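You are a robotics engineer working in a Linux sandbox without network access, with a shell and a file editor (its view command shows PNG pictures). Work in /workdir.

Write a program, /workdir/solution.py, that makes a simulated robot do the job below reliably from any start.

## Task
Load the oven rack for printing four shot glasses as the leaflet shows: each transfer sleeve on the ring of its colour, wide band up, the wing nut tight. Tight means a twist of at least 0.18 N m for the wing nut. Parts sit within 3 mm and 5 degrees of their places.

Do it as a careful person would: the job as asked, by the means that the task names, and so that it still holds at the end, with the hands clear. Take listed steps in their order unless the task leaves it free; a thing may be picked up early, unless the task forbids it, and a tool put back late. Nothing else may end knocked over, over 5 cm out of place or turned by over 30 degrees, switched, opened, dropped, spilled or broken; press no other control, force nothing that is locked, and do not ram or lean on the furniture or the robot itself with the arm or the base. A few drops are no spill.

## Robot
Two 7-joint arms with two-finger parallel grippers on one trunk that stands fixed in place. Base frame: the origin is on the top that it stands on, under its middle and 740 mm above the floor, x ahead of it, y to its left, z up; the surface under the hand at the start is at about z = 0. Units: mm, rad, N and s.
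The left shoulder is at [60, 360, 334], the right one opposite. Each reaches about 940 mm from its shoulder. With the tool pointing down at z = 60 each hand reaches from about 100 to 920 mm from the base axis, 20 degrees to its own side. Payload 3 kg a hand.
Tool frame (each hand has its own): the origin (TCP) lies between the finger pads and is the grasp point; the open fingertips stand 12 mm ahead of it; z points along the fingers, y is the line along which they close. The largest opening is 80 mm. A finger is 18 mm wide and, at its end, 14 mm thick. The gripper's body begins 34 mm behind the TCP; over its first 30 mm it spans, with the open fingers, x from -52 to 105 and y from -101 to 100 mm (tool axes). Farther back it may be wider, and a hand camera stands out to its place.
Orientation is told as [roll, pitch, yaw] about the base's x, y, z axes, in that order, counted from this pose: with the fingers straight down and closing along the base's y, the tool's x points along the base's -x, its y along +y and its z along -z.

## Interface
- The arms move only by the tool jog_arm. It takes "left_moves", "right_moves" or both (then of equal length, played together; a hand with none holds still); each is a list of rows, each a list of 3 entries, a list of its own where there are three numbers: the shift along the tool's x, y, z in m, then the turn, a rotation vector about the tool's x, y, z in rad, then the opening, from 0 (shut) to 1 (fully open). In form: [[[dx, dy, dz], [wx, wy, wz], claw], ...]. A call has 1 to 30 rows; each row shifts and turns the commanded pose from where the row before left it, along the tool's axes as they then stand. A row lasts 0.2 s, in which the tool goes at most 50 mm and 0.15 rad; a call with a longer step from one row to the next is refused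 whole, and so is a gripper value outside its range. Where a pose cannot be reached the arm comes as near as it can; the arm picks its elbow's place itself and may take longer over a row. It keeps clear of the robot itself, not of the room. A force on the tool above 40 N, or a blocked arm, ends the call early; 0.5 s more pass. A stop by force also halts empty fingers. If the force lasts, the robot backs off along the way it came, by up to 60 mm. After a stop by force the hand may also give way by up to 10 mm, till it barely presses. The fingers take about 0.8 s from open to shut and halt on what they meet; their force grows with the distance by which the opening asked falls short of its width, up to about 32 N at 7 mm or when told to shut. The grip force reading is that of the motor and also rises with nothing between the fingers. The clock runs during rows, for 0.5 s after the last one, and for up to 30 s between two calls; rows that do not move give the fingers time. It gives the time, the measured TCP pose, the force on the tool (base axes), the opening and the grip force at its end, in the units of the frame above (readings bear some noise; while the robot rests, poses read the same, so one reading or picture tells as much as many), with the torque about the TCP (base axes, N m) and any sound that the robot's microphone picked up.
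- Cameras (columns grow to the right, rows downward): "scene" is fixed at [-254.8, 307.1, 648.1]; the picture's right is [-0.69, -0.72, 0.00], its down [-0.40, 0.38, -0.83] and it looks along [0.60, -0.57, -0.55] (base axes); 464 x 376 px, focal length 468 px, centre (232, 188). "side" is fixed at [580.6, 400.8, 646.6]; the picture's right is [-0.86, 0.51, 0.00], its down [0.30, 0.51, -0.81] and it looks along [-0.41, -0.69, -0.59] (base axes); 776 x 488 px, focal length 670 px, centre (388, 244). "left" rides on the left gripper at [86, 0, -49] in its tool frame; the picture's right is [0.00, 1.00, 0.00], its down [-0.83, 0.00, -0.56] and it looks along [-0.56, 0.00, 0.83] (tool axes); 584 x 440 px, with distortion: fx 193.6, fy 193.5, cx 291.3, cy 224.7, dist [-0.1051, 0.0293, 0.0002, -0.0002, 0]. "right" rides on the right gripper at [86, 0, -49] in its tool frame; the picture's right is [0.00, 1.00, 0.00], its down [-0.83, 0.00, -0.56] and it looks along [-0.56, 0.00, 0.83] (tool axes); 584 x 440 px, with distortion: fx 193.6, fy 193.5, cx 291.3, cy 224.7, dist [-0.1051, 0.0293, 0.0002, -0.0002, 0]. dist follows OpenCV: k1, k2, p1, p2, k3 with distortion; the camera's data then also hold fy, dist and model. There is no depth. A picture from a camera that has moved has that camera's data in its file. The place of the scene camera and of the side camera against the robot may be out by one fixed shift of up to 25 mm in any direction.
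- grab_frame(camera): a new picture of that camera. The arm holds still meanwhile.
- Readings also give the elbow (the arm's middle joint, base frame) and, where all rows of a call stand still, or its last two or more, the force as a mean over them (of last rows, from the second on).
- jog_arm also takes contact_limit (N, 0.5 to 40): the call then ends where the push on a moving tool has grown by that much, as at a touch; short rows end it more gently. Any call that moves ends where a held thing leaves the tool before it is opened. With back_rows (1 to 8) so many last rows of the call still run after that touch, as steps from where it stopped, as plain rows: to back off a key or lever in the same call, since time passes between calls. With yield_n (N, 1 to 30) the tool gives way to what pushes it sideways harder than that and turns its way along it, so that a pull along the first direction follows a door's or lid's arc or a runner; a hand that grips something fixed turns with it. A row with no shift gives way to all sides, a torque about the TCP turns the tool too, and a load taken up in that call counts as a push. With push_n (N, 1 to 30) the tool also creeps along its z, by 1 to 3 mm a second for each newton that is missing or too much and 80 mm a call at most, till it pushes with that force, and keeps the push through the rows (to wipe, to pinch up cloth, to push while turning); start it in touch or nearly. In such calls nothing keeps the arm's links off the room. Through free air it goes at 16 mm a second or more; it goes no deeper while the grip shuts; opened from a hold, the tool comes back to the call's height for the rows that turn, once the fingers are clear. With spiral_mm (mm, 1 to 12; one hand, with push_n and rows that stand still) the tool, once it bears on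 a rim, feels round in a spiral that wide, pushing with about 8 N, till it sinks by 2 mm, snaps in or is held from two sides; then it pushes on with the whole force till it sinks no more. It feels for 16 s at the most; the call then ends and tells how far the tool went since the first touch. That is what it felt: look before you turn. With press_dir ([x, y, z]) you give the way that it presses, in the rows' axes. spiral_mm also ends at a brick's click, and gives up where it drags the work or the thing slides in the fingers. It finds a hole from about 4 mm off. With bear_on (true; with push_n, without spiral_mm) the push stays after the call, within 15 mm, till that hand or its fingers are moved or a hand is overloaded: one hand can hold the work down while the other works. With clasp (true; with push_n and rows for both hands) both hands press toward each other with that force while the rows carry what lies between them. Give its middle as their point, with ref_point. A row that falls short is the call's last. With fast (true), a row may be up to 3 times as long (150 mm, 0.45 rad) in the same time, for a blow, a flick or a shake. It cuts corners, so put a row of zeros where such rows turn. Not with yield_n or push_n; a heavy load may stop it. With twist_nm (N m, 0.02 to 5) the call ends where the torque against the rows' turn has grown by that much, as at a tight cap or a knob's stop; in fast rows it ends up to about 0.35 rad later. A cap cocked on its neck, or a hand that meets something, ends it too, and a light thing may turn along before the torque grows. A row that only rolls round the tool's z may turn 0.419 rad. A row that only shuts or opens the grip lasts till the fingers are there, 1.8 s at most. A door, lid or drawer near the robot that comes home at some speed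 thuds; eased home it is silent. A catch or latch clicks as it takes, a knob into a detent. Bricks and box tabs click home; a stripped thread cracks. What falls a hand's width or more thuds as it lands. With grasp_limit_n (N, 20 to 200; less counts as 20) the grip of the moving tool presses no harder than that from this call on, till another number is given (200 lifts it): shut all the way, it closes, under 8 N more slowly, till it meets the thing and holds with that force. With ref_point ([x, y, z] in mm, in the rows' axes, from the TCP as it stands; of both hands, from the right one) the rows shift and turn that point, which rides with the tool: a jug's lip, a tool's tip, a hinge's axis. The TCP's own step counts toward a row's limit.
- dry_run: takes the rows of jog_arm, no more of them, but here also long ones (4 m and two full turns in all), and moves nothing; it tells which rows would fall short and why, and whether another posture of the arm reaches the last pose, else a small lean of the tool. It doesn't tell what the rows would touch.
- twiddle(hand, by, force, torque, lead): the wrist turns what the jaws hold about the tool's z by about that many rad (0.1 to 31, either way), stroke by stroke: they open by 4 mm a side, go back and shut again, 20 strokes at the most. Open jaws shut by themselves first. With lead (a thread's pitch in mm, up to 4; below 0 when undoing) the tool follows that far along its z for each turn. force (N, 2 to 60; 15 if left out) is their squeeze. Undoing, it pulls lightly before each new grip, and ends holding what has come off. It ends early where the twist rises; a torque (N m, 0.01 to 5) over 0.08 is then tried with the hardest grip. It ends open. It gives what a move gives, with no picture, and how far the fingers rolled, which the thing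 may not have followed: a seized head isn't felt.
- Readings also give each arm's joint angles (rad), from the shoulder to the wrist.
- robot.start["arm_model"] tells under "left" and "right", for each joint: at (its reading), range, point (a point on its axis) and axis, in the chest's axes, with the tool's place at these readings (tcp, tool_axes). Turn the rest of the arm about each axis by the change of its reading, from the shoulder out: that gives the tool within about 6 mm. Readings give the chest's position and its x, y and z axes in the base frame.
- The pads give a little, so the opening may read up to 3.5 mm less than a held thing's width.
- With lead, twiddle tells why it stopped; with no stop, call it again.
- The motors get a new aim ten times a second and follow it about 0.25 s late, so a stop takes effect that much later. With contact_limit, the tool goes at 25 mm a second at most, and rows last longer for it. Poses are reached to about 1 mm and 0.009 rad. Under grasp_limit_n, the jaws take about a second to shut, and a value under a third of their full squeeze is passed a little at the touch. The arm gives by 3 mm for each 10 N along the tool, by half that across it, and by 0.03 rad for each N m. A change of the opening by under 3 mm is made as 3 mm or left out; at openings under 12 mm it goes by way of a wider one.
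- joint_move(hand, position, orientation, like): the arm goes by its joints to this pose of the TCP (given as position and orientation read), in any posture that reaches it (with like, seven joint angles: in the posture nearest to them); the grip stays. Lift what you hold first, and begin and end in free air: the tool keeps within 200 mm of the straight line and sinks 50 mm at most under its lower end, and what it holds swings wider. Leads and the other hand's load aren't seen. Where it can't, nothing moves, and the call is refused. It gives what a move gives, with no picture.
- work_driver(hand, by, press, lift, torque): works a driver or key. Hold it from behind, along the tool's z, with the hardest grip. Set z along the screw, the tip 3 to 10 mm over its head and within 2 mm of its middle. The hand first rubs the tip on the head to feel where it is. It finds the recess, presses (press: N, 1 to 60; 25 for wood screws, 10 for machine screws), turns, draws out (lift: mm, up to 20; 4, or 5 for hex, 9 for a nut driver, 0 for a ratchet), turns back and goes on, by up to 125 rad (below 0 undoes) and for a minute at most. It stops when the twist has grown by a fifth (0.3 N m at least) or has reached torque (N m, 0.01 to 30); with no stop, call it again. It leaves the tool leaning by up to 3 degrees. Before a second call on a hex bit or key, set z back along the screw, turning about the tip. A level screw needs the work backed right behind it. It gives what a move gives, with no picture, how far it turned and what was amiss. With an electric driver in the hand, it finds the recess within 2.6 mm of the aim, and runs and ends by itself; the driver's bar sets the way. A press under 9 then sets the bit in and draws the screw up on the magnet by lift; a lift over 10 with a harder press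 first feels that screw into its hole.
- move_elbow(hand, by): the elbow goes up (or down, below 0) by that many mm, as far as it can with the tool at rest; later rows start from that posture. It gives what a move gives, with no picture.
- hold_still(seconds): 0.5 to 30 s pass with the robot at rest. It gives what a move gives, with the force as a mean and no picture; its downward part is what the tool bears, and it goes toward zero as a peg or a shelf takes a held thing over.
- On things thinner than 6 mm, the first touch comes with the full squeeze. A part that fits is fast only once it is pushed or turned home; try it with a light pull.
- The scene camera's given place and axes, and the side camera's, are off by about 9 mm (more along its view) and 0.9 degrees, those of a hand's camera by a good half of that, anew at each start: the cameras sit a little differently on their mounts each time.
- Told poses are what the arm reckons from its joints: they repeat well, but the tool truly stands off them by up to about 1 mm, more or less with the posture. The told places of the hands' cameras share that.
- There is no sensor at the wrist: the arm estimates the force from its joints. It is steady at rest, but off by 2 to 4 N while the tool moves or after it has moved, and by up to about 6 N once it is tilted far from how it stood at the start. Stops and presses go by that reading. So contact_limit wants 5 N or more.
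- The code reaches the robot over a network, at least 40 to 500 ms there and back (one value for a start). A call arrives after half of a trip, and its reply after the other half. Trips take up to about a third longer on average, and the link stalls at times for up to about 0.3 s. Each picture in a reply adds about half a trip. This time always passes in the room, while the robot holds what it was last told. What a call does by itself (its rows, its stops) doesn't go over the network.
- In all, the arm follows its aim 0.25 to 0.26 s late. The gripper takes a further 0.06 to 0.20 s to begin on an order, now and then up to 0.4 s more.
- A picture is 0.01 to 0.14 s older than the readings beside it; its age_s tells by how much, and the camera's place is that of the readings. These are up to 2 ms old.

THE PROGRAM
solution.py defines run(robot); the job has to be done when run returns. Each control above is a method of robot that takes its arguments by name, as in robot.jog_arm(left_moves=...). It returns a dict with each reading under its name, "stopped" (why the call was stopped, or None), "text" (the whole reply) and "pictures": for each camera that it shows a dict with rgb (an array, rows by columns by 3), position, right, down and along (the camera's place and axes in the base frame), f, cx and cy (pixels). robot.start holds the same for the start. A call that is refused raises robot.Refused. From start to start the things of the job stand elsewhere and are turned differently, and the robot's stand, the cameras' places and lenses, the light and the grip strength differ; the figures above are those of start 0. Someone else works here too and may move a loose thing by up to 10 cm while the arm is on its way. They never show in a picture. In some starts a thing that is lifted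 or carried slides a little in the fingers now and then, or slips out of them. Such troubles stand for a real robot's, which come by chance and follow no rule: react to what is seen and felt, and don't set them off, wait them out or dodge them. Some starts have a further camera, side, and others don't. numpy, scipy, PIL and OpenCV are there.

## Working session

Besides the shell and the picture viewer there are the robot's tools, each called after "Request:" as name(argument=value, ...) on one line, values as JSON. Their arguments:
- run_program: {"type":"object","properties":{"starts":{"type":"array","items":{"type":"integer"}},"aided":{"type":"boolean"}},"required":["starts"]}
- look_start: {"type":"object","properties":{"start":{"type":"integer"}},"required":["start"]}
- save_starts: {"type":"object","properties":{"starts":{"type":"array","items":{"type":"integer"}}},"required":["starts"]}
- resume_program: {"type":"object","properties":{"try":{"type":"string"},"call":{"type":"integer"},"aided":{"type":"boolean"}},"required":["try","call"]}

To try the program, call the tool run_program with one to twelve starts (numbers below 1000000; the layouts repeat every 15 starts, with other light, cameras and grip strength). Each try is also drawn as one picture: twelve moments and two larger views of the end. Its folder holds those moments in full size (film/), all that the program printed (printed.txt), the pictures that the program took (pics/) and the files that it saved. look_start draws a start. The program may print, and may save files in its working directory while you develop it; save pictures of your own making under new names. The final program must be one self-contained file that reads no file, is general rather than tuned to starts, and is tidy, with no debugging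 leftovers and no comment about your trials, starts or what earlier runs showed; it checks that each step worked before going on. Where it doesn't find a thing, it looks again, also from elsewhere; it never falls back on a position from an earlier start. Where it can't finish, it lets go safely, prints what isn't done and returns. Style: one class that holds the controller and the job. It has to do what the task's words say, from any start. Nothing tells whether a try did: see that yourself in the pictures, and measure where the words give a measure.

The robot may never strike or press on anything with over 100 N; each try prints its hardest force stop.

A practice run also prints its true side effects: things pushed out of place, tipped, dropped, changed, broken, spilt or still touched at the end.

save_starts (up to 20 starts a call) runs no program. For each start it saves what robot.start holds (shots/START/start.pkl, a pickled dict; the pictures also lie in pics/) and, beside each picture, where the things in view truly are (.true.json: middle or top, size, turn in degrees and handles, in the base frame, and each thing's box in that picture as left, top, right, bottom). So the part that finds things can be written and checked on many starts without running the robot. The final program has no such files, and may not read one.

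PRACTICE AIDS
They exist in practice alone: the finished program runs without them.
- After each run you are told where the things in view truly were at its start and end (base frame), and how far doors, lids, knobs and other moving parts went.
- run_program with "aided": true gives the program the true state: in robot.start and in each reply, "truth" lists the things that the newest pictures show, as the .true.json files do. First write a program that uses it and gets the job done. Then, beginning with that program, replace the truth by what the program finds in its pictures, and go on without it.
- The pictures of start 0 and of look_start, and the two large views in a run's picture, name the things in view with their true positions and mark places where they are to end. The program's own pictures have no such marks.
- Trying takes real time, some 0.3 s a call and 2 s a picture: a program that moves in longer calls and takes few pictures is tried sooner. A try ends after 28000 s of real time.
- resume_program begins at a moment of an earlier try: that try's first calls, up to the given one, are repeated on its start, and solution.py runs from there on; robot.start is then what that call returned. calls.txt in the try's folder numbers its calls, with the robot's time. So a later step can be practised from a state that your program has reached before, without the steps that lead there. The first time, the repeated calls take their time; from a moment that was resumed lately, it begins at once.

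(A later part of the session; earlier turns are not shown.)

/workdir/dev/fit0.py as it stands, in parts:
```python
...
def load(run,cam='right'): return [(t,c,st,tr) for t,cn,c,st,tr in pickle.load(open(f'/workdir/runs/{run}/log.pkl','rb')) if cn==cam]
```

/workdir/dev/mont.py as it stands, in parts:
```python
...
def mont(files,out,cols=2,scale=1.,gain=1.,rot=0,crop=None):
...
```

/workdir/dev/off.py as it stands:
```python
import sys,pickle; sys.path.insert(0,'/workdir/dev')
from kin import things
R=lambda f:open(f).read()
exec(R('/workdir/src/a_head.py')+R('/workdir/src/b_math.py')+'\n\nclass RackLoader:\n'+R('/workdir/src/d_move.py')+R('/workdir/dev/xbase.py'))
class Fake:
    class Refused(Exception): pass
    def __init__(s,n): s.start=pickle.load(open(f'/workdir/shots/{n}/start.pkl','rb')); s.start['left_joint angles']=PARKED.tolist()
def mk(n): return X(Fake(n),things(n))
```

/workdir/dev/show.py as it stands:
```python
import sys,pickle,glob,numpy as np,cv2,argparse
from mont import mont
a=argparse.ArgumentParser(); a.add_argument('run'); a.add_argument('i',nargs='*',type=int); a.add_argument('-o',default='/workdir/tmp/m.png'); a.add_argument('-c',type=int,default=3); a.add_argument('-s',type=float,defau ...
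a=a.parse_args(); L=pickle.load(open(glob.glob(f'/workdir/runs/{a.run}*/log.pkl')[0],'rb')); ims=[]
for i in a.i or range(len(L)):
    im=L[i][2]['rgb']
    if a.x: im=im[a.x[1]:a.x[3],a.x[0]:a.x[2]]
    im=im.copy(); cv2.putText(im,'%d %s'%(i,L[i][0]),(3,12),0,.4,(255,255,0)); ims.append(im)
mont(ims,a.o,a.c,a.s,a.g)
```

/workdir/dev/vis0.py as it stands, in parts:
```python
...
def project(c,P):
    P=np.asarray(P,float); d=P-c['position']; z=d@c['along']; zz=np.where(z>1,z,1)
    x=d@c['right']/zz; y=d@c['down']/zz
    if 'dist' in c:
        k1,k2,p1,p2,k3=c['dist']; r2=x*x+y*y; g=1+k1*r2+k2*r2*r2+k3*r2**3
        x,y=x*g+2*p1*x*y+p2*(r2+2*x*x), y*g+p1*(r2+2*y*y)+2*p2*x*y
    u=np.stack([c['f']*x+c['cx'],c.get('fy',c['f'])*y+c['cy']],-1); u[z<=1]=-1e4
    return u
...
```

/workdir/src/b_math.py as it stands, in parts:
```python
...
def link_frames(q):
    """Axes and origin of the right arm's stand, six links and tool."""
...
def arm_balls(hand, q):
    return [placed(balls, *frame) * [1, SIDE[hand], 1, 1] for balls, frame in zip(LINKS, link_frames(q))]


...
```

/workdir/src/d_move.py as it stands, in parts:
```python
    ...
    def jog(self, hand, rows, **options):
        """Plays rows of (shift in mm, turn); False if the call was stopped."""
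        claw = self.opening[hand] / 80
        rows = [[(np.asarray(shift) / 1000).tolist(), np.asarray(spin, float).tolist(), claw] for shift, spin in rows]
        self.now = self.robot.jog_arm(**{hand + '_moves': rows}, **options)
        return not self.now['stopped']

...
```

Request:
run_program(starts=[8,9,10,12,13,14], aided=true)

```text
start 8: the program ran to its end; ended at 43 s after 35 calls; force stops 0; side effects: none; picture: runs/018_start8/film.png
truly, at the start (base frame, mm): oven rack middle [238.0, -386.0, 59.0], turned -93.0 degrees; white shot glass middle [198.0, -528.0, 40.0], turned -104.0 degrees; sunrise transfer sleeve middle [295.0, -527.0, 37.0], turned -104.0 degrees; silicone wrap middle [226.0, -246.0, 32.0], turned -90.0 degrees; white shot glass middle [395.0, -438.0, 40.0], turned -116.0 degrees; silicone wrap middle [157.0, -185.0, 32.0], turned -89.0 degrees; white shot glass middle [475.0, -437.0, 40.0], turned -97.0 degrees; mountain transfer sleeve middle [501.0, -580.0, 37.0], turned -60.0 degrees; silicone wrap middle [306.0, -248.0, 32.0], turned -88.0 degrees; white shot glass middle [421.0, -504.0, 40.0], turned -109.0 degrees; wave transfer sleeve middle [330.0, -629.0, 37.0], turned -44.0 degrees; silicone wrap middle [259.0, -149.0, 32.0], turned -111.0 degrees; hold-down cross middle [437.0, -218.0, 8.0], turned -89.0 degrees; wing nut middle [412.0, -336.0, 11.0], turned -12.0 degrees; shipping label middle [412.0, -65.0, 75.0], turned -90.0 degrees; label feeder middle [438.0, -65.0, 38.0], turned -90.0 degrees
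truly, at the end (base frame, mm): oven rack middle [238.0, -386.0, 59.0], turned -93.0 degrees; white shot glass middle [198.0, -528.0, 40.0], turned -104.0 degrees; sunrise transfer sleeve middle [295.0, -527.0, 37.0], turned -104.0 degrees; silicone wrap middle [226.0, -246.0, 32.0], turned -90.0 degrees; white shot glass middle [395.0, -438.0, 40.0], turned -116.0 degrees; flower transfer sleeve middle [134.0, -516.0, 37.0], turned -87.0 degrees; silicone wrap middle [157.0, -185.0, 32.0], turned -89.0 degrees; white shot glass middle [475.0, -437.0, 40.0], turned -97.0 degrees; mountain transfer sleeve middle [501.0, -580.0, 37.0], turned -60.0 degrees; silicone wrap middle [306.0, -248.0, 32.0], turned -88.0 degrees; white shot glass middle [421.0, -504.0, 40.0], turned -109.0 degrees; wave transfer sleeve middle [330.0, -629.0, 37.0], turned -44.0 degrees; silicone wrap middle [259.0, -149.0, 32.0], turned -111.0 degrees; hold-down cross middle [437.0, -218.0, 8.0], turned -89.0 degrees; wing nut middle [412.0, -336.0, 11.0], turned -12.0 degrees; shipping label middle [412.0, -65.0, 75.0], turned -90.0 degrees

start 9: the program ran to its end; ended at 47 s after 41 calls; force stops 0; side effects: none; picture: runs/018_start9/film.png
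truly, at the start (base frame, mm): oven rack middle [247.0, -384.0, 59.0], turned -92.0 degrees; white shot glass middle [227.0, -507.0, 40.0], turned -86.0 degrees; sunrise transfer sleeve middle [362.0, -554.0, 37.0], turned -94.0 degrees; silicone wrap middle [226.0, -247.0, 32.0], turned -96.0 degrees; white shot glass middle [299.0, -519.0, 40.0], turned -87.0 degrees; flower transfer sleeve middle [182.0, -594.0, 37.0], turned -54.0 degrees; silicone wrap middle [222.0, -173.0, 32.0], turned -90.0 degrees; white shot glass middle [404.0, -435.0, 40.0], turned -102.0 degrees; mountain transfer sleeve middle [407.0, -626.0, 37.0], turned -72.0 degrees; silicone wrap middle [302.0, -238.0, 32.0], turned -92.0 degrees; white shot glass middle [429.0, -518.0, 40.0], turned -113.0 degrees; wave transfer sleeve middle [265.0, -606.0, 37.0], turned -48.0 degrees; silicone wrap middle [311.0, -141.0, 32.0], turned -87.0 degrees; hold-down cross middle [413.0, -201.0, 8.0], turned -87.0 degrees; wing nut middle [377.0, -328.0, 11.0], turned -32.0 degrees; shipping label middle [412.0, -65.0, 75.0], turned -90.0 degrees
truly, at the end (base frame, mm): oven rack middle [247.0, -384.0, 59.0], turned -92.0 degrees; white shot glass middle [227.0, -507.0, 40.0], turned -86.0 degrees; sunrise transfer sleeve middle [362.0, -554.0, 37.0], turned -94.0 degrees; silicone wrap middle [226.0, -247.0, 32.0], turned -96.0 degrees; white shot glass middle [299.0, -519.0, 40.0], turned -87.0 degrees; flower transfer sleeve middle [182.0, -594.0, 37.0], turned -54.0 degrees; silicone wrap middle [222.0, -173.0, 32.0], turned -90.0 degrees; white shot glass middle [404.0, -435.0, 40.0], turned -102.0 degrees; mountain transfer sleeve middle [407.0, -626.0, 37.0], turned -72.0 degrees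; silicone wrap middle [302.0, -238.0, 32.0], turned -92.0 degrees; white shot glass middle [429.0, -518.0, 40.0], turned -113.0 degrees; wave transfer sleeve middle [265.0, -606.0, 37.0], turned -48.0 degrees; silicone wrap middle [311.0, -141.0, 32.0], turned -87.0 degrees; hold-down cross middle [413.0, -201.0, 8.0], turned -87.0 degrees; wing nut middle [377.0, -328.0, 11.0], turned -32.0 degrees; leaflet middle [604.0, -386.0, 139.0], turned -86.0 degrees

start 10: the program ran to its end; ended at 53 s after 43 calls; force stops 0; side effects: pressed on wallx- with the arm or base; picture: runs/018_start10/film.png
truly, at the start (base frame, mm): oven rack middle [257.0, -394.0, 59.0], turned -92.0 degrees; white shot glass middle [206.0, -523.0, 40.0], turned -79.0 degrees; sunrise transfer sleeve middle [365.0, -625.0, 37.0], turned -85.0 degrees; silicone wrap middle [221.0, -237.0, 32.0], turned -89.0 degrees; white shot glass middle [291.0, -518.0, 40.0], turned -91.0 degrees; flower transfer sleeve middle [149.0, -621.0, 37.0], turned -77.0 degrees; silicone wrap middle [134.0, -159.0, 32.0], turned -119.0 degrees; white shot glass middle [419.0, -455.0, 40.0], turned -86.0 degrees; mountain transfer sleeve middle [454.0, -584.0, 37.0], turned -35.0 degrees; silicone wrap middle [291.0, -247.0, 32.0], turned -89.0 degrees; white shot glass middle [431.0, -514.0, 40.0], turned -92.0 degrees; wave transfer sleeve middle [278.0, -574.0, 37.0], turned -2.0 degrees; silicone wrap middle [306.0, -158.0, 32.0], turned -79.0 degrees; hold-down cross middle [429.0, -227.0, 8.0], turned -93.0 degrees; wing nut middle [468.0, -380.0, 11.0], turned -31.0 degrees; leaflet middle [658.0, 175.0, 139.0], turned -90.0 degrees
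truly, at the end (base frame, mm): oven rack middle [257.0, -394.0, 59.0], turned -92.0 degrees; white shot glass middle [206.0, -523.0, 40.0], turned -79.0 degrees; sunrise transfer sleeve middle [365.0, -625.0, 37.0], turned -85.0 degrees; silicone wrap middle [221.0, -237.0, 32.0], turned -89.0 degrees; white shot glass middle [291.0, -518.0, 40.0], turned -91.0 degrees; flower transfer sleeve middle [149.0, -621.0, 37.0], turned -77.0 degrees; silicone wrap middle [134.0, -159.0, 32.0], turned -119.0 degrees; white shot glass middle [419.0, -455.0, 40.0], turned -86.0 degrees; mountain transfer sleeve middle [454.0, -584.0, 37.0], turned -35.0 degrees; silicone wrap middle [291.0, -247.0, 32.0], turned -89.0 degrees; white shot glass middle [431.0, -514.0, 40.0], turned -92.0 degrees; wave transfer sleeve middle [278.0, -574.0, 37.0], turned -2.0 degrees; silicone wrap middle [306.0, -158.0, 32.0], turned -79.0 degrees; hold-down cross middle [429.0, -227.0, 8.0], turned -93.0 degrees; wing nut middle [468.0, -380.0, 11.0], turned -31.0 degrees; leaflet middle [626.0, -352.0, 139.0], turned -86.0 degrees

start 12: the program ran to its end; ended at 55 s after 43 calls; force stops 0; side effects: none; picture: runs/018_start12/film.png
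truly, at the start (base frame, mm): oven rack middle [259.0, -403.0, 59.0], turned -93.0 degrees; white shot glass middle [229.0, -533.0, 40.0], turned -92.0 degrees; sunrise transfer sleeve middle [364.0, -609.0, 37.0], turned -84.0 degrees; silicone wrap middle [218.0, -250.0, 32.0], turned -88.0 degrees; white shot glass middle [292.0, -534.0, 40.0], turned -89.0 degrees; silicone wrap middle [134.0, -160.0, 32.0], turned -78.0 degrees; white shot glass middle [443.0, -446.0, 40.0], turned -108.0 degrees; mountain transfer sleeve middle [457.0, -539.0, 37.0], turned -23.0 degrees; silicone wrap middle [321.0, -257.0, 32.0], turned -96.0 degrees; white shot glass middle [367.0, -528.0, 40.0], turned -90.0 degrees; wave transfer sleeve middle [288.0, -595.0, 37.0], turned 6.0 degrees; silicone wrap middle [280.0, -151.0, 32.0], turned -72.0 degrees; hold-down cross middle [429.0, -213.0, 8.0], turned -80.0 degrees; wing nut middle [429.0, -312.0, 11.0], turned -17.0 degrees; leaflet middle [658.0, 175.0, 139.0], turned -90.0 degrees; shipping label middle [412.0, -65.0, 75.0], turned -90.0 degrees
truly, at the end (base frame, mm): oven rack middle [259.0, -403.0, 59.0], turned -93.0 degrees; white shot glass middle [229.0, -533.0, 40.0], turned -92.0 degrees; sunrise transfer sleeve middle [364.0, -609.0, 37.0], turned -84.0 degrees; silicone wrap middle [218.0, -250.0, 32.0], turned -88.0 degrees; white shot glass middle [292.0, -534.0, 40.0], turned -89.0 degrees; flower transfer sleeve middle [120.0, -576.0, 37.0], turned -43.0 degrees; silicone wrap middle [134.0, -160.0, 32.0], turned -78.0 degrees; white shot glass middle [443.0, -446.0, 40.0], turned -108.0 degrees; mountain transfer sleeve middle [457.0, -539.0, 37.0], turned -23.0 degrees; silicone wrap middle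 [321.0, -257.0, 32.0], turned -96.0 degrees; white shot glass middle [367.0, -528.0, 40.0], turned -90.0 degrees; wave transfer sleeve middle [288.0, -595.0, 37.0], turned 6.0 degrees; silicone wrap middle [280.0, -151.0, 32.0], turned -72.0 degrees; hold-down cross middle [429.0, -213.0, 8.0], turned -80.0 degrees; wing nut middle [429.0, -312.0, 11.0], turned -17.0 degrees; leaflet middle [637.0, -403.0, 139.0], turned -90.0 degrees

start 13: the program ran to its end; ended at 58 s after 42 calls; force stops 0; side effects: none; picture: runs/018_start13/film.png
truly, at the start (base frame, mm): oven rack middle [269.0, -391.0, 59.0], turned -89.0 degrees; white shot glass middle [229.0, -532.0, 40.0], turned -96.0 degrees; sunrise transfer sleeve middle [362.0, -598.0, 37.0], turned -90.0 degrees; silicone wrap middle [219.0, -258.0, 32.0], turned -92.0 degrees; white shot glass middle [290.0, -526.0, 40.0], turned -90.0 degrees; silicone wrap middle [161.0, -162.0, 32.0], turned -93.0 degrees; white shot glass middle [439.0, -470.0, 40.0], turned -85.0 degrees; mountain transfer sleeve middle [443.0, -629.0, 37.0], turned -59.0 degrees; silicone wrap middle [298.0, -252.0, 32.0], turned -96.0 degrees; white shot glass middle [420.0, -526.0, 40.0], turned -92.0 degrees; wave transfer sleeve middle [259.0, -604.0, 37.0], turned -54.0 degrees; silicone wrap middle [293.0, -146.0, 32.0], turned -86.0 degrees; hold-down cross middle [419.0, -216.0, 8.0], turned -94.0 degrees; wing nut middle [427.0, -393.0, 11.0], turned 2.0 degrees; shipping label middle [412.0, -65.0, 75.0], turned -90.0 degrees; label feeder middle [438.0, -65.0, 38.0], turned -90.0 degrees
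truly, at the end (base frame, mm): oven rack middle [269.0, -391.0, 59.0], turned -89.0 degrees; white shot glass middle [229.0, -532.0, 40.0], turned -96.0 degrees; sunrise transfer sleeve middle [362.0, -598.0, 37.0], turned -90.0 degrees; silicone wrap middle [219.0, -258.0, 32.0], turned -92.0 degrees; white shot glass middle [290.0, -526.0, 40.0], turned -90.0 degrees; flower transfer sleeve middle [91.0, -480.0, 37.0], turned -92.0 degrees; silicone wrap middle [161.0, -162.0, 32.0], turned -93.0 degrees; white shot glass middle [439.0, -470.0, 40.0], turned -85.0 degrees; mountain transfer sleeve middle [443.0, -629.0, 37.0], turned -59.0 degrees; silicone wrap middle [298.0, -252.0, 32.0], turned -96.0 degrees; white shot glass middle [420.0, -526.0, 40.0], turned -92.0 degrees; wave transfer sleeve middle [259.0, -604.0, 37.0], turned -54.0 degrees; silicone wrap middle [293.0, -146.0, 32.0], turned -86.0 degrees; hold-down cross middle [419.0, -216.0, 8.0], turned -94.0 degrees; wing nut middle [427.0, -393.0, 11.0], turned 2.0 degrees; leaflet middle [605.0, -426.0, 139.0], turned -89.0 degrees

start 14: the program ran to its end; ended at 42 s after 39 calls; force stops 0; side effects: none; picture: runs/018_start14/film.png
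truly, at the start (base frame, mm): oven rack middle [255.0, -380.0, 59.0], turned -87.0 degrees; white shot glass middle [161.0, -513.0, 40.0], turned -75.0 degrees; sunrise transfer sleeve middle [366.0, -614.0, 37.0], turned -85.0 degrees; silicone wrap middle [223.0, -245.0, 32.0], turned -91.0 degrees; white shot glass middle [280.0, -516.0, 40.0], turned -86.0 degrees; flower transfer sleeve middle [162.0, -581.0, 37.0], turned -53.0 degrees; silicone wrap middle [200.0, -149.0, 32.0], turned -107.0 degrees; white shot glass middle [358.0, -534.0, 40.0], turned -93.0 degrees; mountain transfer sleeve middle [434.0, -626.0, 37.0], turned -46.0 degrees; silicone wrap middle [305.0, -245.0, 32.0], turned -92.0 degrees; white shot glass middle [446.0, -501.0, 40.0], turned -55.0 degrees; wave transfer sleeve middle [247.0, -594.0, 37.0], turned -63.0 degrees; silicone wrap middle [303.0, -154.0, 32.0], turned -86.0 degrees; hold-down cross middle [419.0, -244.0, 8.0], turned -92.0 degrees; wing nut middle [420.0, -429.0, 11.0], turned -5.0 degrees; shipping label middle [412.0, -65.0, 75.0], turned -90.0 degrees
truly, at the end (base frame, mm): oven rack middle [255.0, -380.0, 59.0], turned -87.0 degrees; white shot glass middle [161.0, -513.0, 40.0], turned -75.0 degrees; sunrise transfer sleeve middle [366.0, -614.0, 37.0], turned -85.0 degrees; silicone wrap middle [223.0, -245.0, 32.0], turned -91.0 degrees; white shot glass middle [280.0, -516.0, 40.0], turned -86.0 degrees; flower transfer sleeve middle [162.0, -581.0, 37.0], turned -53.0 degrees; silicone wrap middle [200.0, -149.0, 32.0], turned -107.0 degrees; white shot glass middle [358.0, -534.0, 40.0], turned -93.0 degrees; mountain transfer sleeve middle [434.0, -626.0, 37.0], turned -46.0 degrees; silicone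 wrap middle [305.0, -245.0, 32.0], turned -92.0 degrees; white shot glass middle [446.0, -501.0, 40.0], turned -55.0 degrees; wave transfer sleeve middle [247.0, -594.0, 37.0], turned -63.0 degrees; silicone wrap middle [303.0, -154.0, 32.0], turned -86.0 degrees; hold-down cross middle [419.0, -244.0, 8.0], turned -92.0 degrees; wing nut middle [420.0, -429.0, 11.0], turned -5.0 degrees; leaflet middle [617.0, -387.0, 139.0], turned -85.0 degrees
```

```bash
cd /workdir; for r in 017_start5 018_start10; do echo $r; grep -v " pic " runs/$r/trace.txt | sed -e 's/ T \[[^]]*\] w [0-9.]* [0-9.]*//' | cut -c1-200; done
```

```text
017_start5
  #1 jog_a l t1 [556.5, -59.8, 396.7] [0.0, -0.002, 0.002] F [0.9, 1.0, -1.4] q [0.61, 0.29, 0.1, 1.52, -0.03, 1.33, 0.72]    
  #2 jog_a r t2 [451.3, -497.0, 339.9] [-0.002, 0.002, 0.0] F [-2.3, -1.4, -1.4] q [-0.35, -0.41, 0.01, 2.48, 0.0, 1.08, -0.34]    
  #3 joint l t5 [301.0, 359.8, 563.5] [0.0, 0.457, -0.003] F [1.2, -0.3, -1.8] q [0.0, -0.6, 0.0, 2.0, -0.0, 2.2, -0.0] dq 0.00   
  #4 joint r t6 [464.1, -369.5, 344.9] [-0.002, 0.349, -0.002] F [-2.8, 2.9, -1.9] q [-0.45, -0.24, 0.4, 2.24, 0.07, 1.48, -0.09] dq 0.01   
  #6 joint r t8 [333.8, -450.2, 331.2] [0.002, 0.591, 0.004] F [-1.7, 0.7, -0.6] q [-0.51, -0.43, 0.26, 2.47, -0.06, 1.66, -0.29] dq 0.02   
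  #8 joint r t9 [334.0, -289.2, 331.1] [-0.003, 0.596, -0.002] F [-3.1, 1.2, -0.5] q [-0.31, -0.47, 0.45, 2.47, 0.21, 1.71, -0.01] dq 0.04   
  #10 joint r t12 [333.9, -130.2, 331.1] [0.002, 0.595, 0.002] F [-3.6, 1.3, -2.7] q [-0.22, -0.33, 0.69, 2.32, 0.42, 1.66, 0.3] dq 0.01   
  #12 joint r t14 [463.5, -209.9, 344.7] [-0.002, 0.351, -0.002] F [-3.0, 1.2, -0.7] q [-0.32, -0.19, 0.6, 2.17, 0.19, 1.48, 0.2] dq 0.04   
  #14 joint r t16 [268.7, -147.7, 191.5] [0.003, 0.595, 0.523] F [-2.2, 2.4, -1.9] q [-0.05, -0.22, 0.78, 2.62, 0.25, 1.29, 0.01] dq 0.02   
  #16 joint r t19 [462.9, -199.7, 191.3] [-0.005, 0.595, -0.002] F [-3.1, 1.7, -1.7] q [-0.24, 0.23, 0.56, 2.17, 0.07, 1.34, 0.31] dq 0.03   
  #18 joint r t21 [464.6, -359.8, 191.7] [-0.002, 0.595, 0.002] F [-0.6, 0.5, -2.6] q [-0.79, 0.19, 0.8, 2.25, -0.12, 1.36, 0.11] dq 0.02   
  #20 joint r t23 [443.7, -525.5, 191.2] [0.004, 0.594, 0.002] F [-1.6, 1.5, -3.0] q [-1.12, 0.22, 0.81, 2.22, -0.32, 1.36, -0.11] dq 0.06   
  #22 joint r t25 [272.6, -526.0, 191.0] [0.002, 0.59, -0.258] F [-3.6, 2.3, -2.7] q [-1.01, -0.28, 0.47, 2.72, -0.06, 1.23, -0.3] dq 0.01   
  #24 joint r t26 [302.0, -441.5, 167.1] [0.002, 0.7, -0.697] F [-3.4, 1.1, -0.9] q [-0.82, -0.15, 0.38, 2.71, 0.22, 1.27, 0.1] dq 0.03   
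  #26 joint r t28 [309.2, -389.5, 151.6] [-0.007, 0.593, 0.0] F [-4.3, 1.3, -1.5] q [-0.78, -0.24, 0.73, 2.78, 0.1, 1.13, -0.18] dq 0.05   
  #28 joint r t30 [344.2, -390.3, 160.9] [-0.003, 0.957, -0.003] F [-2.1, 3.4, -2.4] q [-0.96, 0.24, 0.89, 2.42, -0.18, 1.54, 0.11] dq 0.04   
  #30 joint r t32 [301.2, -337.4, 166.8] [0.003, 0.701, 0.703] F [-1.6, 2.5, -0.6] q [-0.45, -0.28, 0.77, 2.79, -0.11, 1.2, -0.39] dq 0.01   
  #32 joint r t33 [296.2, -267.8, 186.4] [-0.431, 0.88, 0.456] F [-4.8, 3.1, -2.0] q [-0.39, -0.07, 1.01, 2.6, -0.27, 1.48, 0.08] dq 0.04   
  #33 joint r t36 [451.4, -313.9, 196.9] [-0.007, 0.468, 1.234] F [-3.7, 1.7, -3.0] q [-1.46, 0.48, 1.75, 2.49, -0.86, 1.28, -0.35] dq 0.01   
  #34 joint r t37 [304.5, -286.0, 181.1] [0.0, 0.595, 1.574] F [-0.9, 1.3, -2.0] q [-1.51, 0.84, 2.04, 2.88, -1.05, 1.56, -0.19] dq 0.02   
  #36 joint r t39 [462.0, -436.8, 314.4] [0.075, 0.414, 1.747] F [-2.6, 0.2, -1.4] q [-1.99, 0.81, 2.14, 2.49, -1.04, 1.5, -1.08] dq 0.03   
  #37 joint r t42 [347.1, -450.1, 210.8] [0.136, -0.22, 2.716] F [-1.9, 2.0, -2.8] q [-2.39, 0.8, 2.1, 2.77, -0.75, 1.27, -2.39] dq 0.06   
  #38 joint r t46 [331.9, -408.2, 230.9] [0.008, 0.002, -3.068] F [-2.1, -0.5, -2.2] q [-2.5, 1.12, 2.21, 2.96, -0.88, 1.23, -2.72] dq 0.12  STOP stopped (right hand): the arm was blocked (forearm on 
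  #39 joint r t48 [332.9, -404.2, 240.2] [0.005, 0.067, -2.981] F [-4.9, -0.4, -1.5] q [-2.52, 1.19, 2.23, 2.99, -0.9, 1.23, -2.8] dq 0.05  STOP stopped (right hand): the arm was blocked (forearm on s
  #40 joint r t50 [334.6, -404.0, 243.3] [0.004, 0.085, -2.972] F [-4.1, 0.3, -2.2] q [-2.53, 1.2, 2.23, 2.99, -0.9, 1.21, -2.82] dq 0.04  STOP stopped (right hand): the arm was blocked (forearm on so
NOWAY rack
  #41 joint r t52 [392.1, -359.1, 176.2] [0.375, 0.012, 3.133] F [-2.0, 1.3, -0.8] q [-2.11, 0.52, 2.18, 2.83, -1.0, 1.0, -2.25] dq 0.08   {'hardest press of base, trunk or arm so far': '138 N'}
  #42 joint r t54 [457.2, -424.5, 181.9] [0.351, 0.014, 2.435] F [-4.4, 1.9, -1.8] q [-1.91, 0.24, 1.84, 2.54, -0.62, 1.0, -2.04] dq 0.09   {'hardest press of base, trunk or arm so far': '138 N'}
  #43 joint r t56 [342.9, -302.2, 229.2] [1.025, -0.292, 1.195] F [-3.0, 1.9, -1.7] q [-1.46, -0.01, 1.37, 2.46, 0.4, 1.68, -1.63] dq 0.05   {'hardest press of base, trunk or arm so far': '138 N'}
  #44 joint r t58 [282.3, -389.6, 199.3] [0.003, 0.436, -0.001] F [-2.9, 2.2, -1.5] q [-1.01, -0.89, 1.02, 2.89, 0.58, 1.38, -0.65] dq 0.06   {'hardest press of base, trunk or arm so far': '138 N'}
018_start10
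  #1 jog_a l t1 [632.8, -14.1, 328.2] [-0.002, 0.0, 0.002] F [-0.6, -0.1, -2.6] q [0.52, 0.43, 0.08, 1.48, -0.03, 1.23, 0.6]    
  #2 jog_a r t2 [397.5, -541.2, 340.7] [0.002, -0.002, -0.002] F [1.4, 0.8, -2.0] q [-0.52, -0.52, 0.02, 2.56, 0.01, 1.1, -0.5]    
  #3 joint l t5 [300.8, 360.4, 563.6] [0.0, 0.456, 0.002] F [-0.5, -1.1, -1.4] q [0.0, -0.6, -0.0, 2.0, 0.0, 2.2, 0.0] dq 0.00   
  #4 joint r t6 [464.1, -369.6, 344.6] [0.0, 0.345, -0.002] F [-0.4, -1.3, 0.2] q [-0.45, -0.25, 0.4, 2.24, 0.07, 1.47, -0.1] dq 0.01   
  #6 joint r t8 [334.0, -450.7, 331.6] [0.0, 0.588, -0.002] F [3.1, -0.5, 1.1] q [-0.51, -0.44, 0.26, 2.47, -0.06, 1.66, -0.29] dq 0.02   
  #8 joint r t10 [334.1, -290.4, 330.9] [0.0, 0.59, -0.002] F [2.4, 0.3, 0.8] q [-0.29, -0.47, 0.42, 2.48, 0.21, 1.7, -0.0] dq 0.01   
  #10 joint r t11 [334.0, -129.9, 331.1] [-0.007, 0.59, -0.002] F [2.1, -0.1, 0.8] q [-0.21, -0.33, 0.68, 2.32, 0.42, 1.66, 0.3] dq 0.00   
  #12 joint r t13 [464.0, -209.4, 344.5] [-0.002, 0.353, 0.002] F [1.5, 0.5, 1.6] q [-0.32, -0.18, 0.59, 2.16, 0.19, 1.48, 0.2] dq 0.03   
  #14 joint r t15 [268.6, -148.3, 191.5] [-0.002, 0.595, 0.52] F [1.7, 1.7, -1.0] q [-0.04, -0.22, 0.78, 2.62, 0.25, 1.29, 0.01] dq 0.03   
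  #16 joint r t17 [464.6, -199.8, 191.9] [-0.004, 0.597, -0.002] F [2.2, 1.0, 2.4] q [-0.24, 0.23, 0.56, 2.17, 0.07, 1.34, 0.31] dq 0.02   
  #18 joint r t19 [464.1, -360.5, 191.1] [0.0, 0.588, 0.002] F [2.9, 1.0, 0.8] q [-0.81, 0.19, 0.82, 2.26, -0.12, 1.35, 0.11] dq 0.03   
  #20 joint r t20 [444.4, -525.1, 191.3] [0.002, 0.588, 0.002] F [3.1, 1.3, 2.4] q [-1.13, 0.22, 0.82, 2.23, -0.32, 1.36, -0.11] dq 0.05   
  #22 joint r t22 [272.7, -526.2, 191.2] [0.0, 0.588, -0.258] F [2.8, -0.1, 1.4] q [-0.98, -0.28, 0.44, 2.72, -0.07, 1.23, -0.29] dq 0.05   
  #24 joint r t24 [312.9, -446.3, 167.1] [0.0, 0.7, -0.7] F [1.2, -0.2, 2.2] q [-0.92, -0.12, 0.49, 2.67, 0.22, 1.28, 0.1] dq 0.01   
  #26 joint r t26 [321.0, -394.4, 151.2] [0.002, 0.592, 0.004] F [1.7, 0.4, 2.2] q [-0.9, -0.21, 0.83, 2.74, 0.09, 1.13, -0.19] dq 0.03   
  #28 joint r t27 [355.9, -393.6, 161.6] [0.0, 0.962, 0.002] F [3.1, 1.3, 1.0] q [-0.82, 0.25, 0.74, 2.38, -0.17, 1.55, 0.09] dq 0.05   
  #30 joint r t29 [313.3, -342.4, 167.4] [-0.003, 0.698, 0.697] F [2.1, -0.7, -0.4] q [-0.51, -0.26, 0.8, 2.76, -0.13, 1.2, -0.39] dq 0.01   
  #32 joint r t30 [313.5, -264.8, 188.7] [-0.427, 0.838, 0.459] F [2.1, -0.2, 0.8] q [-0.52, -0.08, 1.12, 2.58, -0.28, 1.46, 0.08] dq 0.02   
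  #33 joint r t33 [482.0, -322.1, 214.4] [-0.087, 0.428, 1.204] F [-0.4, -0.2, 0.5] q [-1.56, 0.37, 1.82, 2.46, -0.82, 1.17, -0.42] dq 0.04   
  #34 joint r t34 [317.2, -290.2, 181.5] [-0.004, 0.594, 1.569] F [0.7, -0.2, -0.8] q [-1.63, 0.69, 2.13, 2.87, -1.0, 1.43, -0.28] dq 0.04   
  #36 joint r t38 [307.7, -388.5, 201.3] [0.166, -0.129, 2.452] F [0.8, 2.2, -0.3] q [-2.43, 0.93, 2.22, 2.95, -0.76, 1.25, -1.95] dq 0.03   
  #37 joint r t40 [334.7, -391.6, 230.1] [0.02, 0.003, 2.972] F [0.5, 1.8, 0.2] q [-2.47, 1.08, 2.24, 2.96, -0.86, 1.2, -2.44] dq 0.16  STOP stopped (right hand): the arm was blocked (forearm on somet
  #38 joint r t43 [339.3, -391.7, 236.4] [0.009, 0.052, 3.091] F [0.2, 1.3, 1.3] q [-2.48, 1.11, 2.25, 2.98, -0.88, 1.18, -2.56] dq 0.04  STOP stopped (right hand): the arm was blocked (forearm on som
  #39 joint r t46 [341.7, -391.3, 239.8] [0.004, 0.079, 3.126] F [1.6, -1.4, 3.1] q [-2.49, 1.13, 2.25, 2.98, -0.89, 1.16, -2.59] dq 0.02  STOP stopped (right hand): the arm was blocked (forearm on so
NOWAY rack
  #40 joint r t49 [468.0, -429.8, 182.9] [0.396, 0.097, 2.309] F [-0.1, 0.5, -0.7] q [-1.92, 0.1, 1.86, 2.5, -0.54, 0.97, -1.95] dq 0.10   {'hardest press of base, trunk or arm so far': '105 N'}
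  #41 joint r t51 [358.8, -296.8, 238.0] [0.993, -0.242, 1.155] F [4.3, -0.6, 1.4] q [-1.46, -0.06, 1.38, 2.42, 0.44, 1.69, -1.58] dq 0.11   {'hardest press of base, trunk or arm so far': '105 N'}
  #42 joint r t53 [294.1, -394.2, 198.9] [0.003, 0.433, -0.002] F [1.5, 2.3, 1.4] q [-1.15, -0.99, 1.15, 2.84, 0.68, 1.44, -0.76] dq 0.06   {'hardest press of base, trunk or arm so far': '105 N'}
```

```bash
cd /workdir; cat > tmp/t.py <<'E'
import sys; sys.path.insert(0,'/workdir/dev')
from off import *
print=builtins.print
for q in ([-2.5,1.12,2.21,2.96,-0.88,1.23,-2.72],[-2.52,1.19,2.23,2.99,-0.9,1.23,-2.8],[-2.47,1.08,2.24,2.96,-0.86,1.2,-2.44],[-2.49,1.13,2.25,2.98,-0.89,1.16,-2.59],[-2.43,0.93,2.22,2.95,-0.76,1.25,-1.95],[-1.51,0.84,2.04,2.88,-1.05,1.56,-0.19]):
    q=np.array(q); B=arm_balls('right',q); print(link_frames(q)[4][1],[ (int((b[:,0]-b[:,3]).min()),int((b[:,1]-b[:,3]).min())) for b in B])
E
python tmp/t.py; rm -f trace.txt; grep STOP runs/017_start5/trace.txt | sed 's/.*STOP//'; cd dev; python show.py 017_start5 0 1 2 3 9 14 -c 3 -s .9
```

```text
[-111.066 -570.437  515.975] [(-95, -435), (-40, -416), (-133, -518), (-171, -587), (-166, -664), (-1, -610), (204, -498), (276, -513)]
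[-125.248 -572.915  498.355] [(-95, -435), (-38, -416), (-139, -518), (-187, -591), (-180, -666), (-16, -611), (191, -495), (272, -507)]
[ -99.028 -569.06   528.078] [(-95, -435), (-41, -416), (-127, -520), (-160, -584), (-154, -665), (9, -601), (209, -484), (281, -497)]
[-110.73  -570.951  515.695] [(-95, -435), (-40, -416), (-132, -520), (-173, -587), (-165, -666), (-2, -603), (200, -485), (282, -496)]
[ -66.342 -555.72   562.897] [(-95, -435), (-44, -416), (-111, -515), (-138, -568), (-122, -654), (40, -585), (225, -473), (248, -475)]
[ 146.232 -565.548  572.697] [(-95, -435), (-68, -421), (8, -557), (14, -590), (95, -653), (153, -492), (236, -292), (196, -345)]
 stopped (right hand): the arm was blocked (forearm on something outside) {'the right forearm leant on something, up to 138 N': '', 'hardest press of base, trunk or arm so far': '138 N'}
 stopped (right hand): the arm was blocked (forearm on something outside) {'the right forearm leant on something, up to 66 N': '', 'hardest press of base, trunk or arm so far': '138 N'}
 stopped (right hand): the arm was blocked (forearm on something outside) {'the right forearm leant on something, up to 45 N': '', 'hardest press of base, trunk or arm so far': '138 N'}
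```

View /workdir/tmp/m.png

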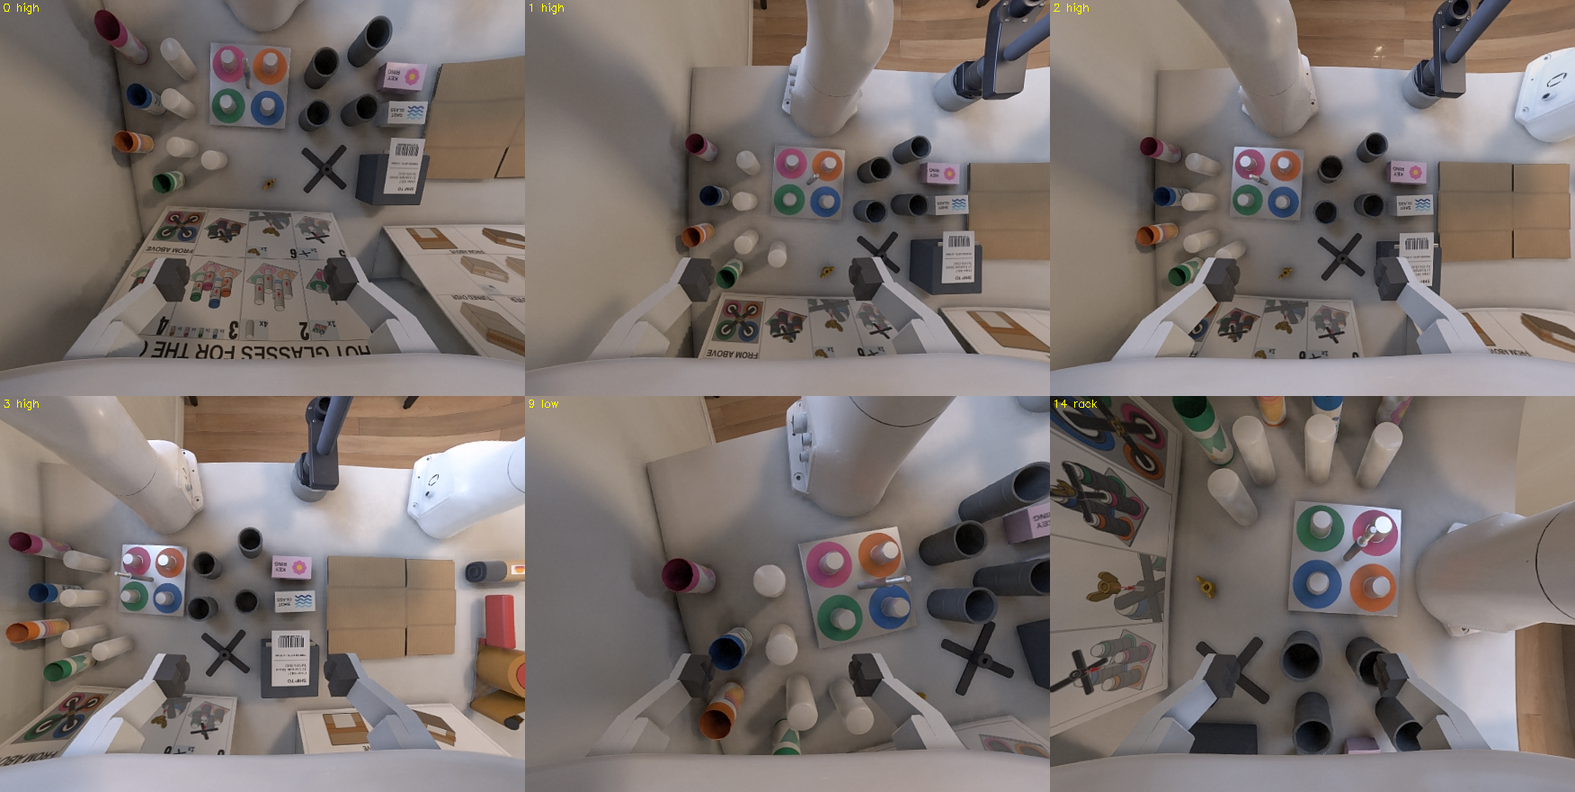

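```bash
cd /workdir; python - <<'E'
s=open('src/d_move.py').read()
s=s.replace("claw = self.opening[hand] / 80","claw = min(self.opening[hand] / 80, 1.)")
open('src/d_move.py','w').write(s)
E
cat > dev/data.py <<'E'
import pickle,glob,numpy as np
def survey(s):
    f=sorted(glob.glob(f'/workdir/runs/01[6-9]_start{s}/log.pkl'))[-1]; return pickle.load(open(f,'rb'))
def truth(s):
    T={}
    for l in survey(s):
        for t in l[4]: T[(t['name'],tuple(t['centre']))]={k:v for k,v in t.items() if k!='box'}
    return list(T.values())
E
cat > tmp/t.py <<'E'
import sys; sys.path.insert(0,'/workdir/dev')
from data import *; from vis0 import *
np.set_printoptions(precision=2,suppress=True,linewidth=200)
for s in [0,1,3,4,5,6,7,8,9,10,11,12,13,14]:
    L=survey(s); T=truth(s); rk=[t for t in T if 'rack' in t['name']][0]; c=np.array(rk['centre'][:2]); a=np.radians(rk['yaw']+90)
    R=np.array([[np.cos(a),-np.sin(a)],[np.sin(a),np.cos(a)]]); p=L[11][2]; im=np.log(p['rgb'].astype(np.float32)+8)
    ch=np.dstack([im[...,0]-im[...,1],im[...,2]-im[...,1]]); med=np.median(ch.reshape(-1,2),0); out=[]
    for o in ((1,1),(1,-1),(-1,1),(-1,-1)):
        t=np.linspace(0,6.28,40); q=c+R@(43.7*np.array(o))+30*np.c_[np.cos(t),np.sin(t)]
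        u=project(p,np.c_[q,np.full(40,8)]).round().astype(int); out.append(np.median(ch[u[:,1],u[:,0]],0)-med)
    print(s,len(L),med,*out,np.median(p['rgb']))
print(sorted({t['name'] for s in [0,1,3,4,5,6,7,8,9,10,11,12,13,14] for t in truth(s)}))
print([ (t['name'],t['centre'],t['size'],t['yaw']) for s in (0,5) for t in truth(s) if not any(n in t['name'] for n in ('white','sleeve','wrap','nut','cross','rack'))])
print({t['tilt'] for s in [0,1,3,4,5,6,7,8,9,10,11,12,13,14] for t in truth(s) if 'sleeve' in t['name']})
E
python tmp/t.py; cd dev; python - <<'E'
from data import *; from mont import mont
mont([survey(s)[1][2]['rgb'][40:360,120:480] for s in [0,1,3,4,6,7,8,9,10,11,12,13]],'/workdir/tmp/m.png',4,1.1,1.)
E
```

```text
0 17 [ 0.08 -0.03] [-0.38  0.41] [-0.62 -0.24] [ 0.56 -0.32] [0.71 0.34] 83.0
1 16 [-0.02  0.06] [-0.52  0.5 ] [-0.69 -0.25] [ 0.6  -0.42] [0.75 0.39] 69.0
3 17 [0.03 0.05] [-0.52  0.5 ] [-0.68 -0.27] [ 0.57 -0.37] [0.74 0.38] 64.0
4 16 [0.03 0.02] [-0.49  0.48] [-0.69 -0.25] [ 0.59 -0.46] [0.72 0.38] 85.0
5 16 [0.07 0.  ] [-0.52  0.51] [-0.7  -0.25] [ 0.61 -0.5 ] [0.7  0.39] 82.0
6 16 [ 0.07 -0.01] [-0.6   0.51] [-0.64 -0.19] [ 0.62 -0.49] [0.71 0.4 ] 89.0
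7 17 [ 0.06 -0.04] [-0.49  0.47] [-0.69 -0.25] [ 0.62 -0.51] [0.75 0.38] 70.0
8 16 [ 0.12 -0.05] [-0.47  0.46] [-0.65 -0.29] [ 0.59 -0.45] [0.75 0.41] 85.0
9 17 [ 0.08 -0.03] [-0.46  0.47] [-0.6  -0.25] [ 0.49 -0.28] [0.58 0.28] 92.0
10 16 [0.03 0.05] [-0.47  0.47] [-0.67 -0.27] [ 0.57 -0.36] [0.73 0.37] 110.0
11 16 [0.06 0.  ] [-0.46  0.47] [-0.66 -0.26] [ 0.58 -0.45] [0.71 0.36] 83.0
12 17 [-0.02  0.07] [-0.52  0.49] [-0.69 -0.23] [ 0.59 -0.43] [0.66 0.36] 85.0
13 15 [ 0.04 -0.07] [-0.47  0.49] [-0.7  -0.24] [ 0.58 -0.42] [0.78 0.41] 69.0
14 17 [0.04 0.01] [-0.45  0.46] [-0.66 -0.25] [ 0.56 -0.35] [0.7  0.34] 86.0
['flower transfer sleeve', 'hold-down cross', 'leaflet', 'mountain transfer sleeve', 'oven rack', 'shipping label', 'shot glass box', 'silicone wrap', 'sunrise transfer sleeve', 'wave transfer sleeve', 'white shot glass', 'wing nut']
[('leaflet', [635.0, -269.0, 139.0], [420.0, 170.0, 277.0], -88.0), ('shipping label', [412.0, 35.0, 75.0], [76.0, 114.0, 0.0], -90.0), ('leaflet', [608.0, -396.0, 139.0], [420.0, 170.0, 277.0], -93.0), ('shipping label', [412.0, -65.0, 75.0], [76.0, 114.0, 0.0], -90.0), ('shot glass box', [298.0, -50.0, 23.0], [88.0, 45.0, 45.0], -88.0)]
{0}
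```

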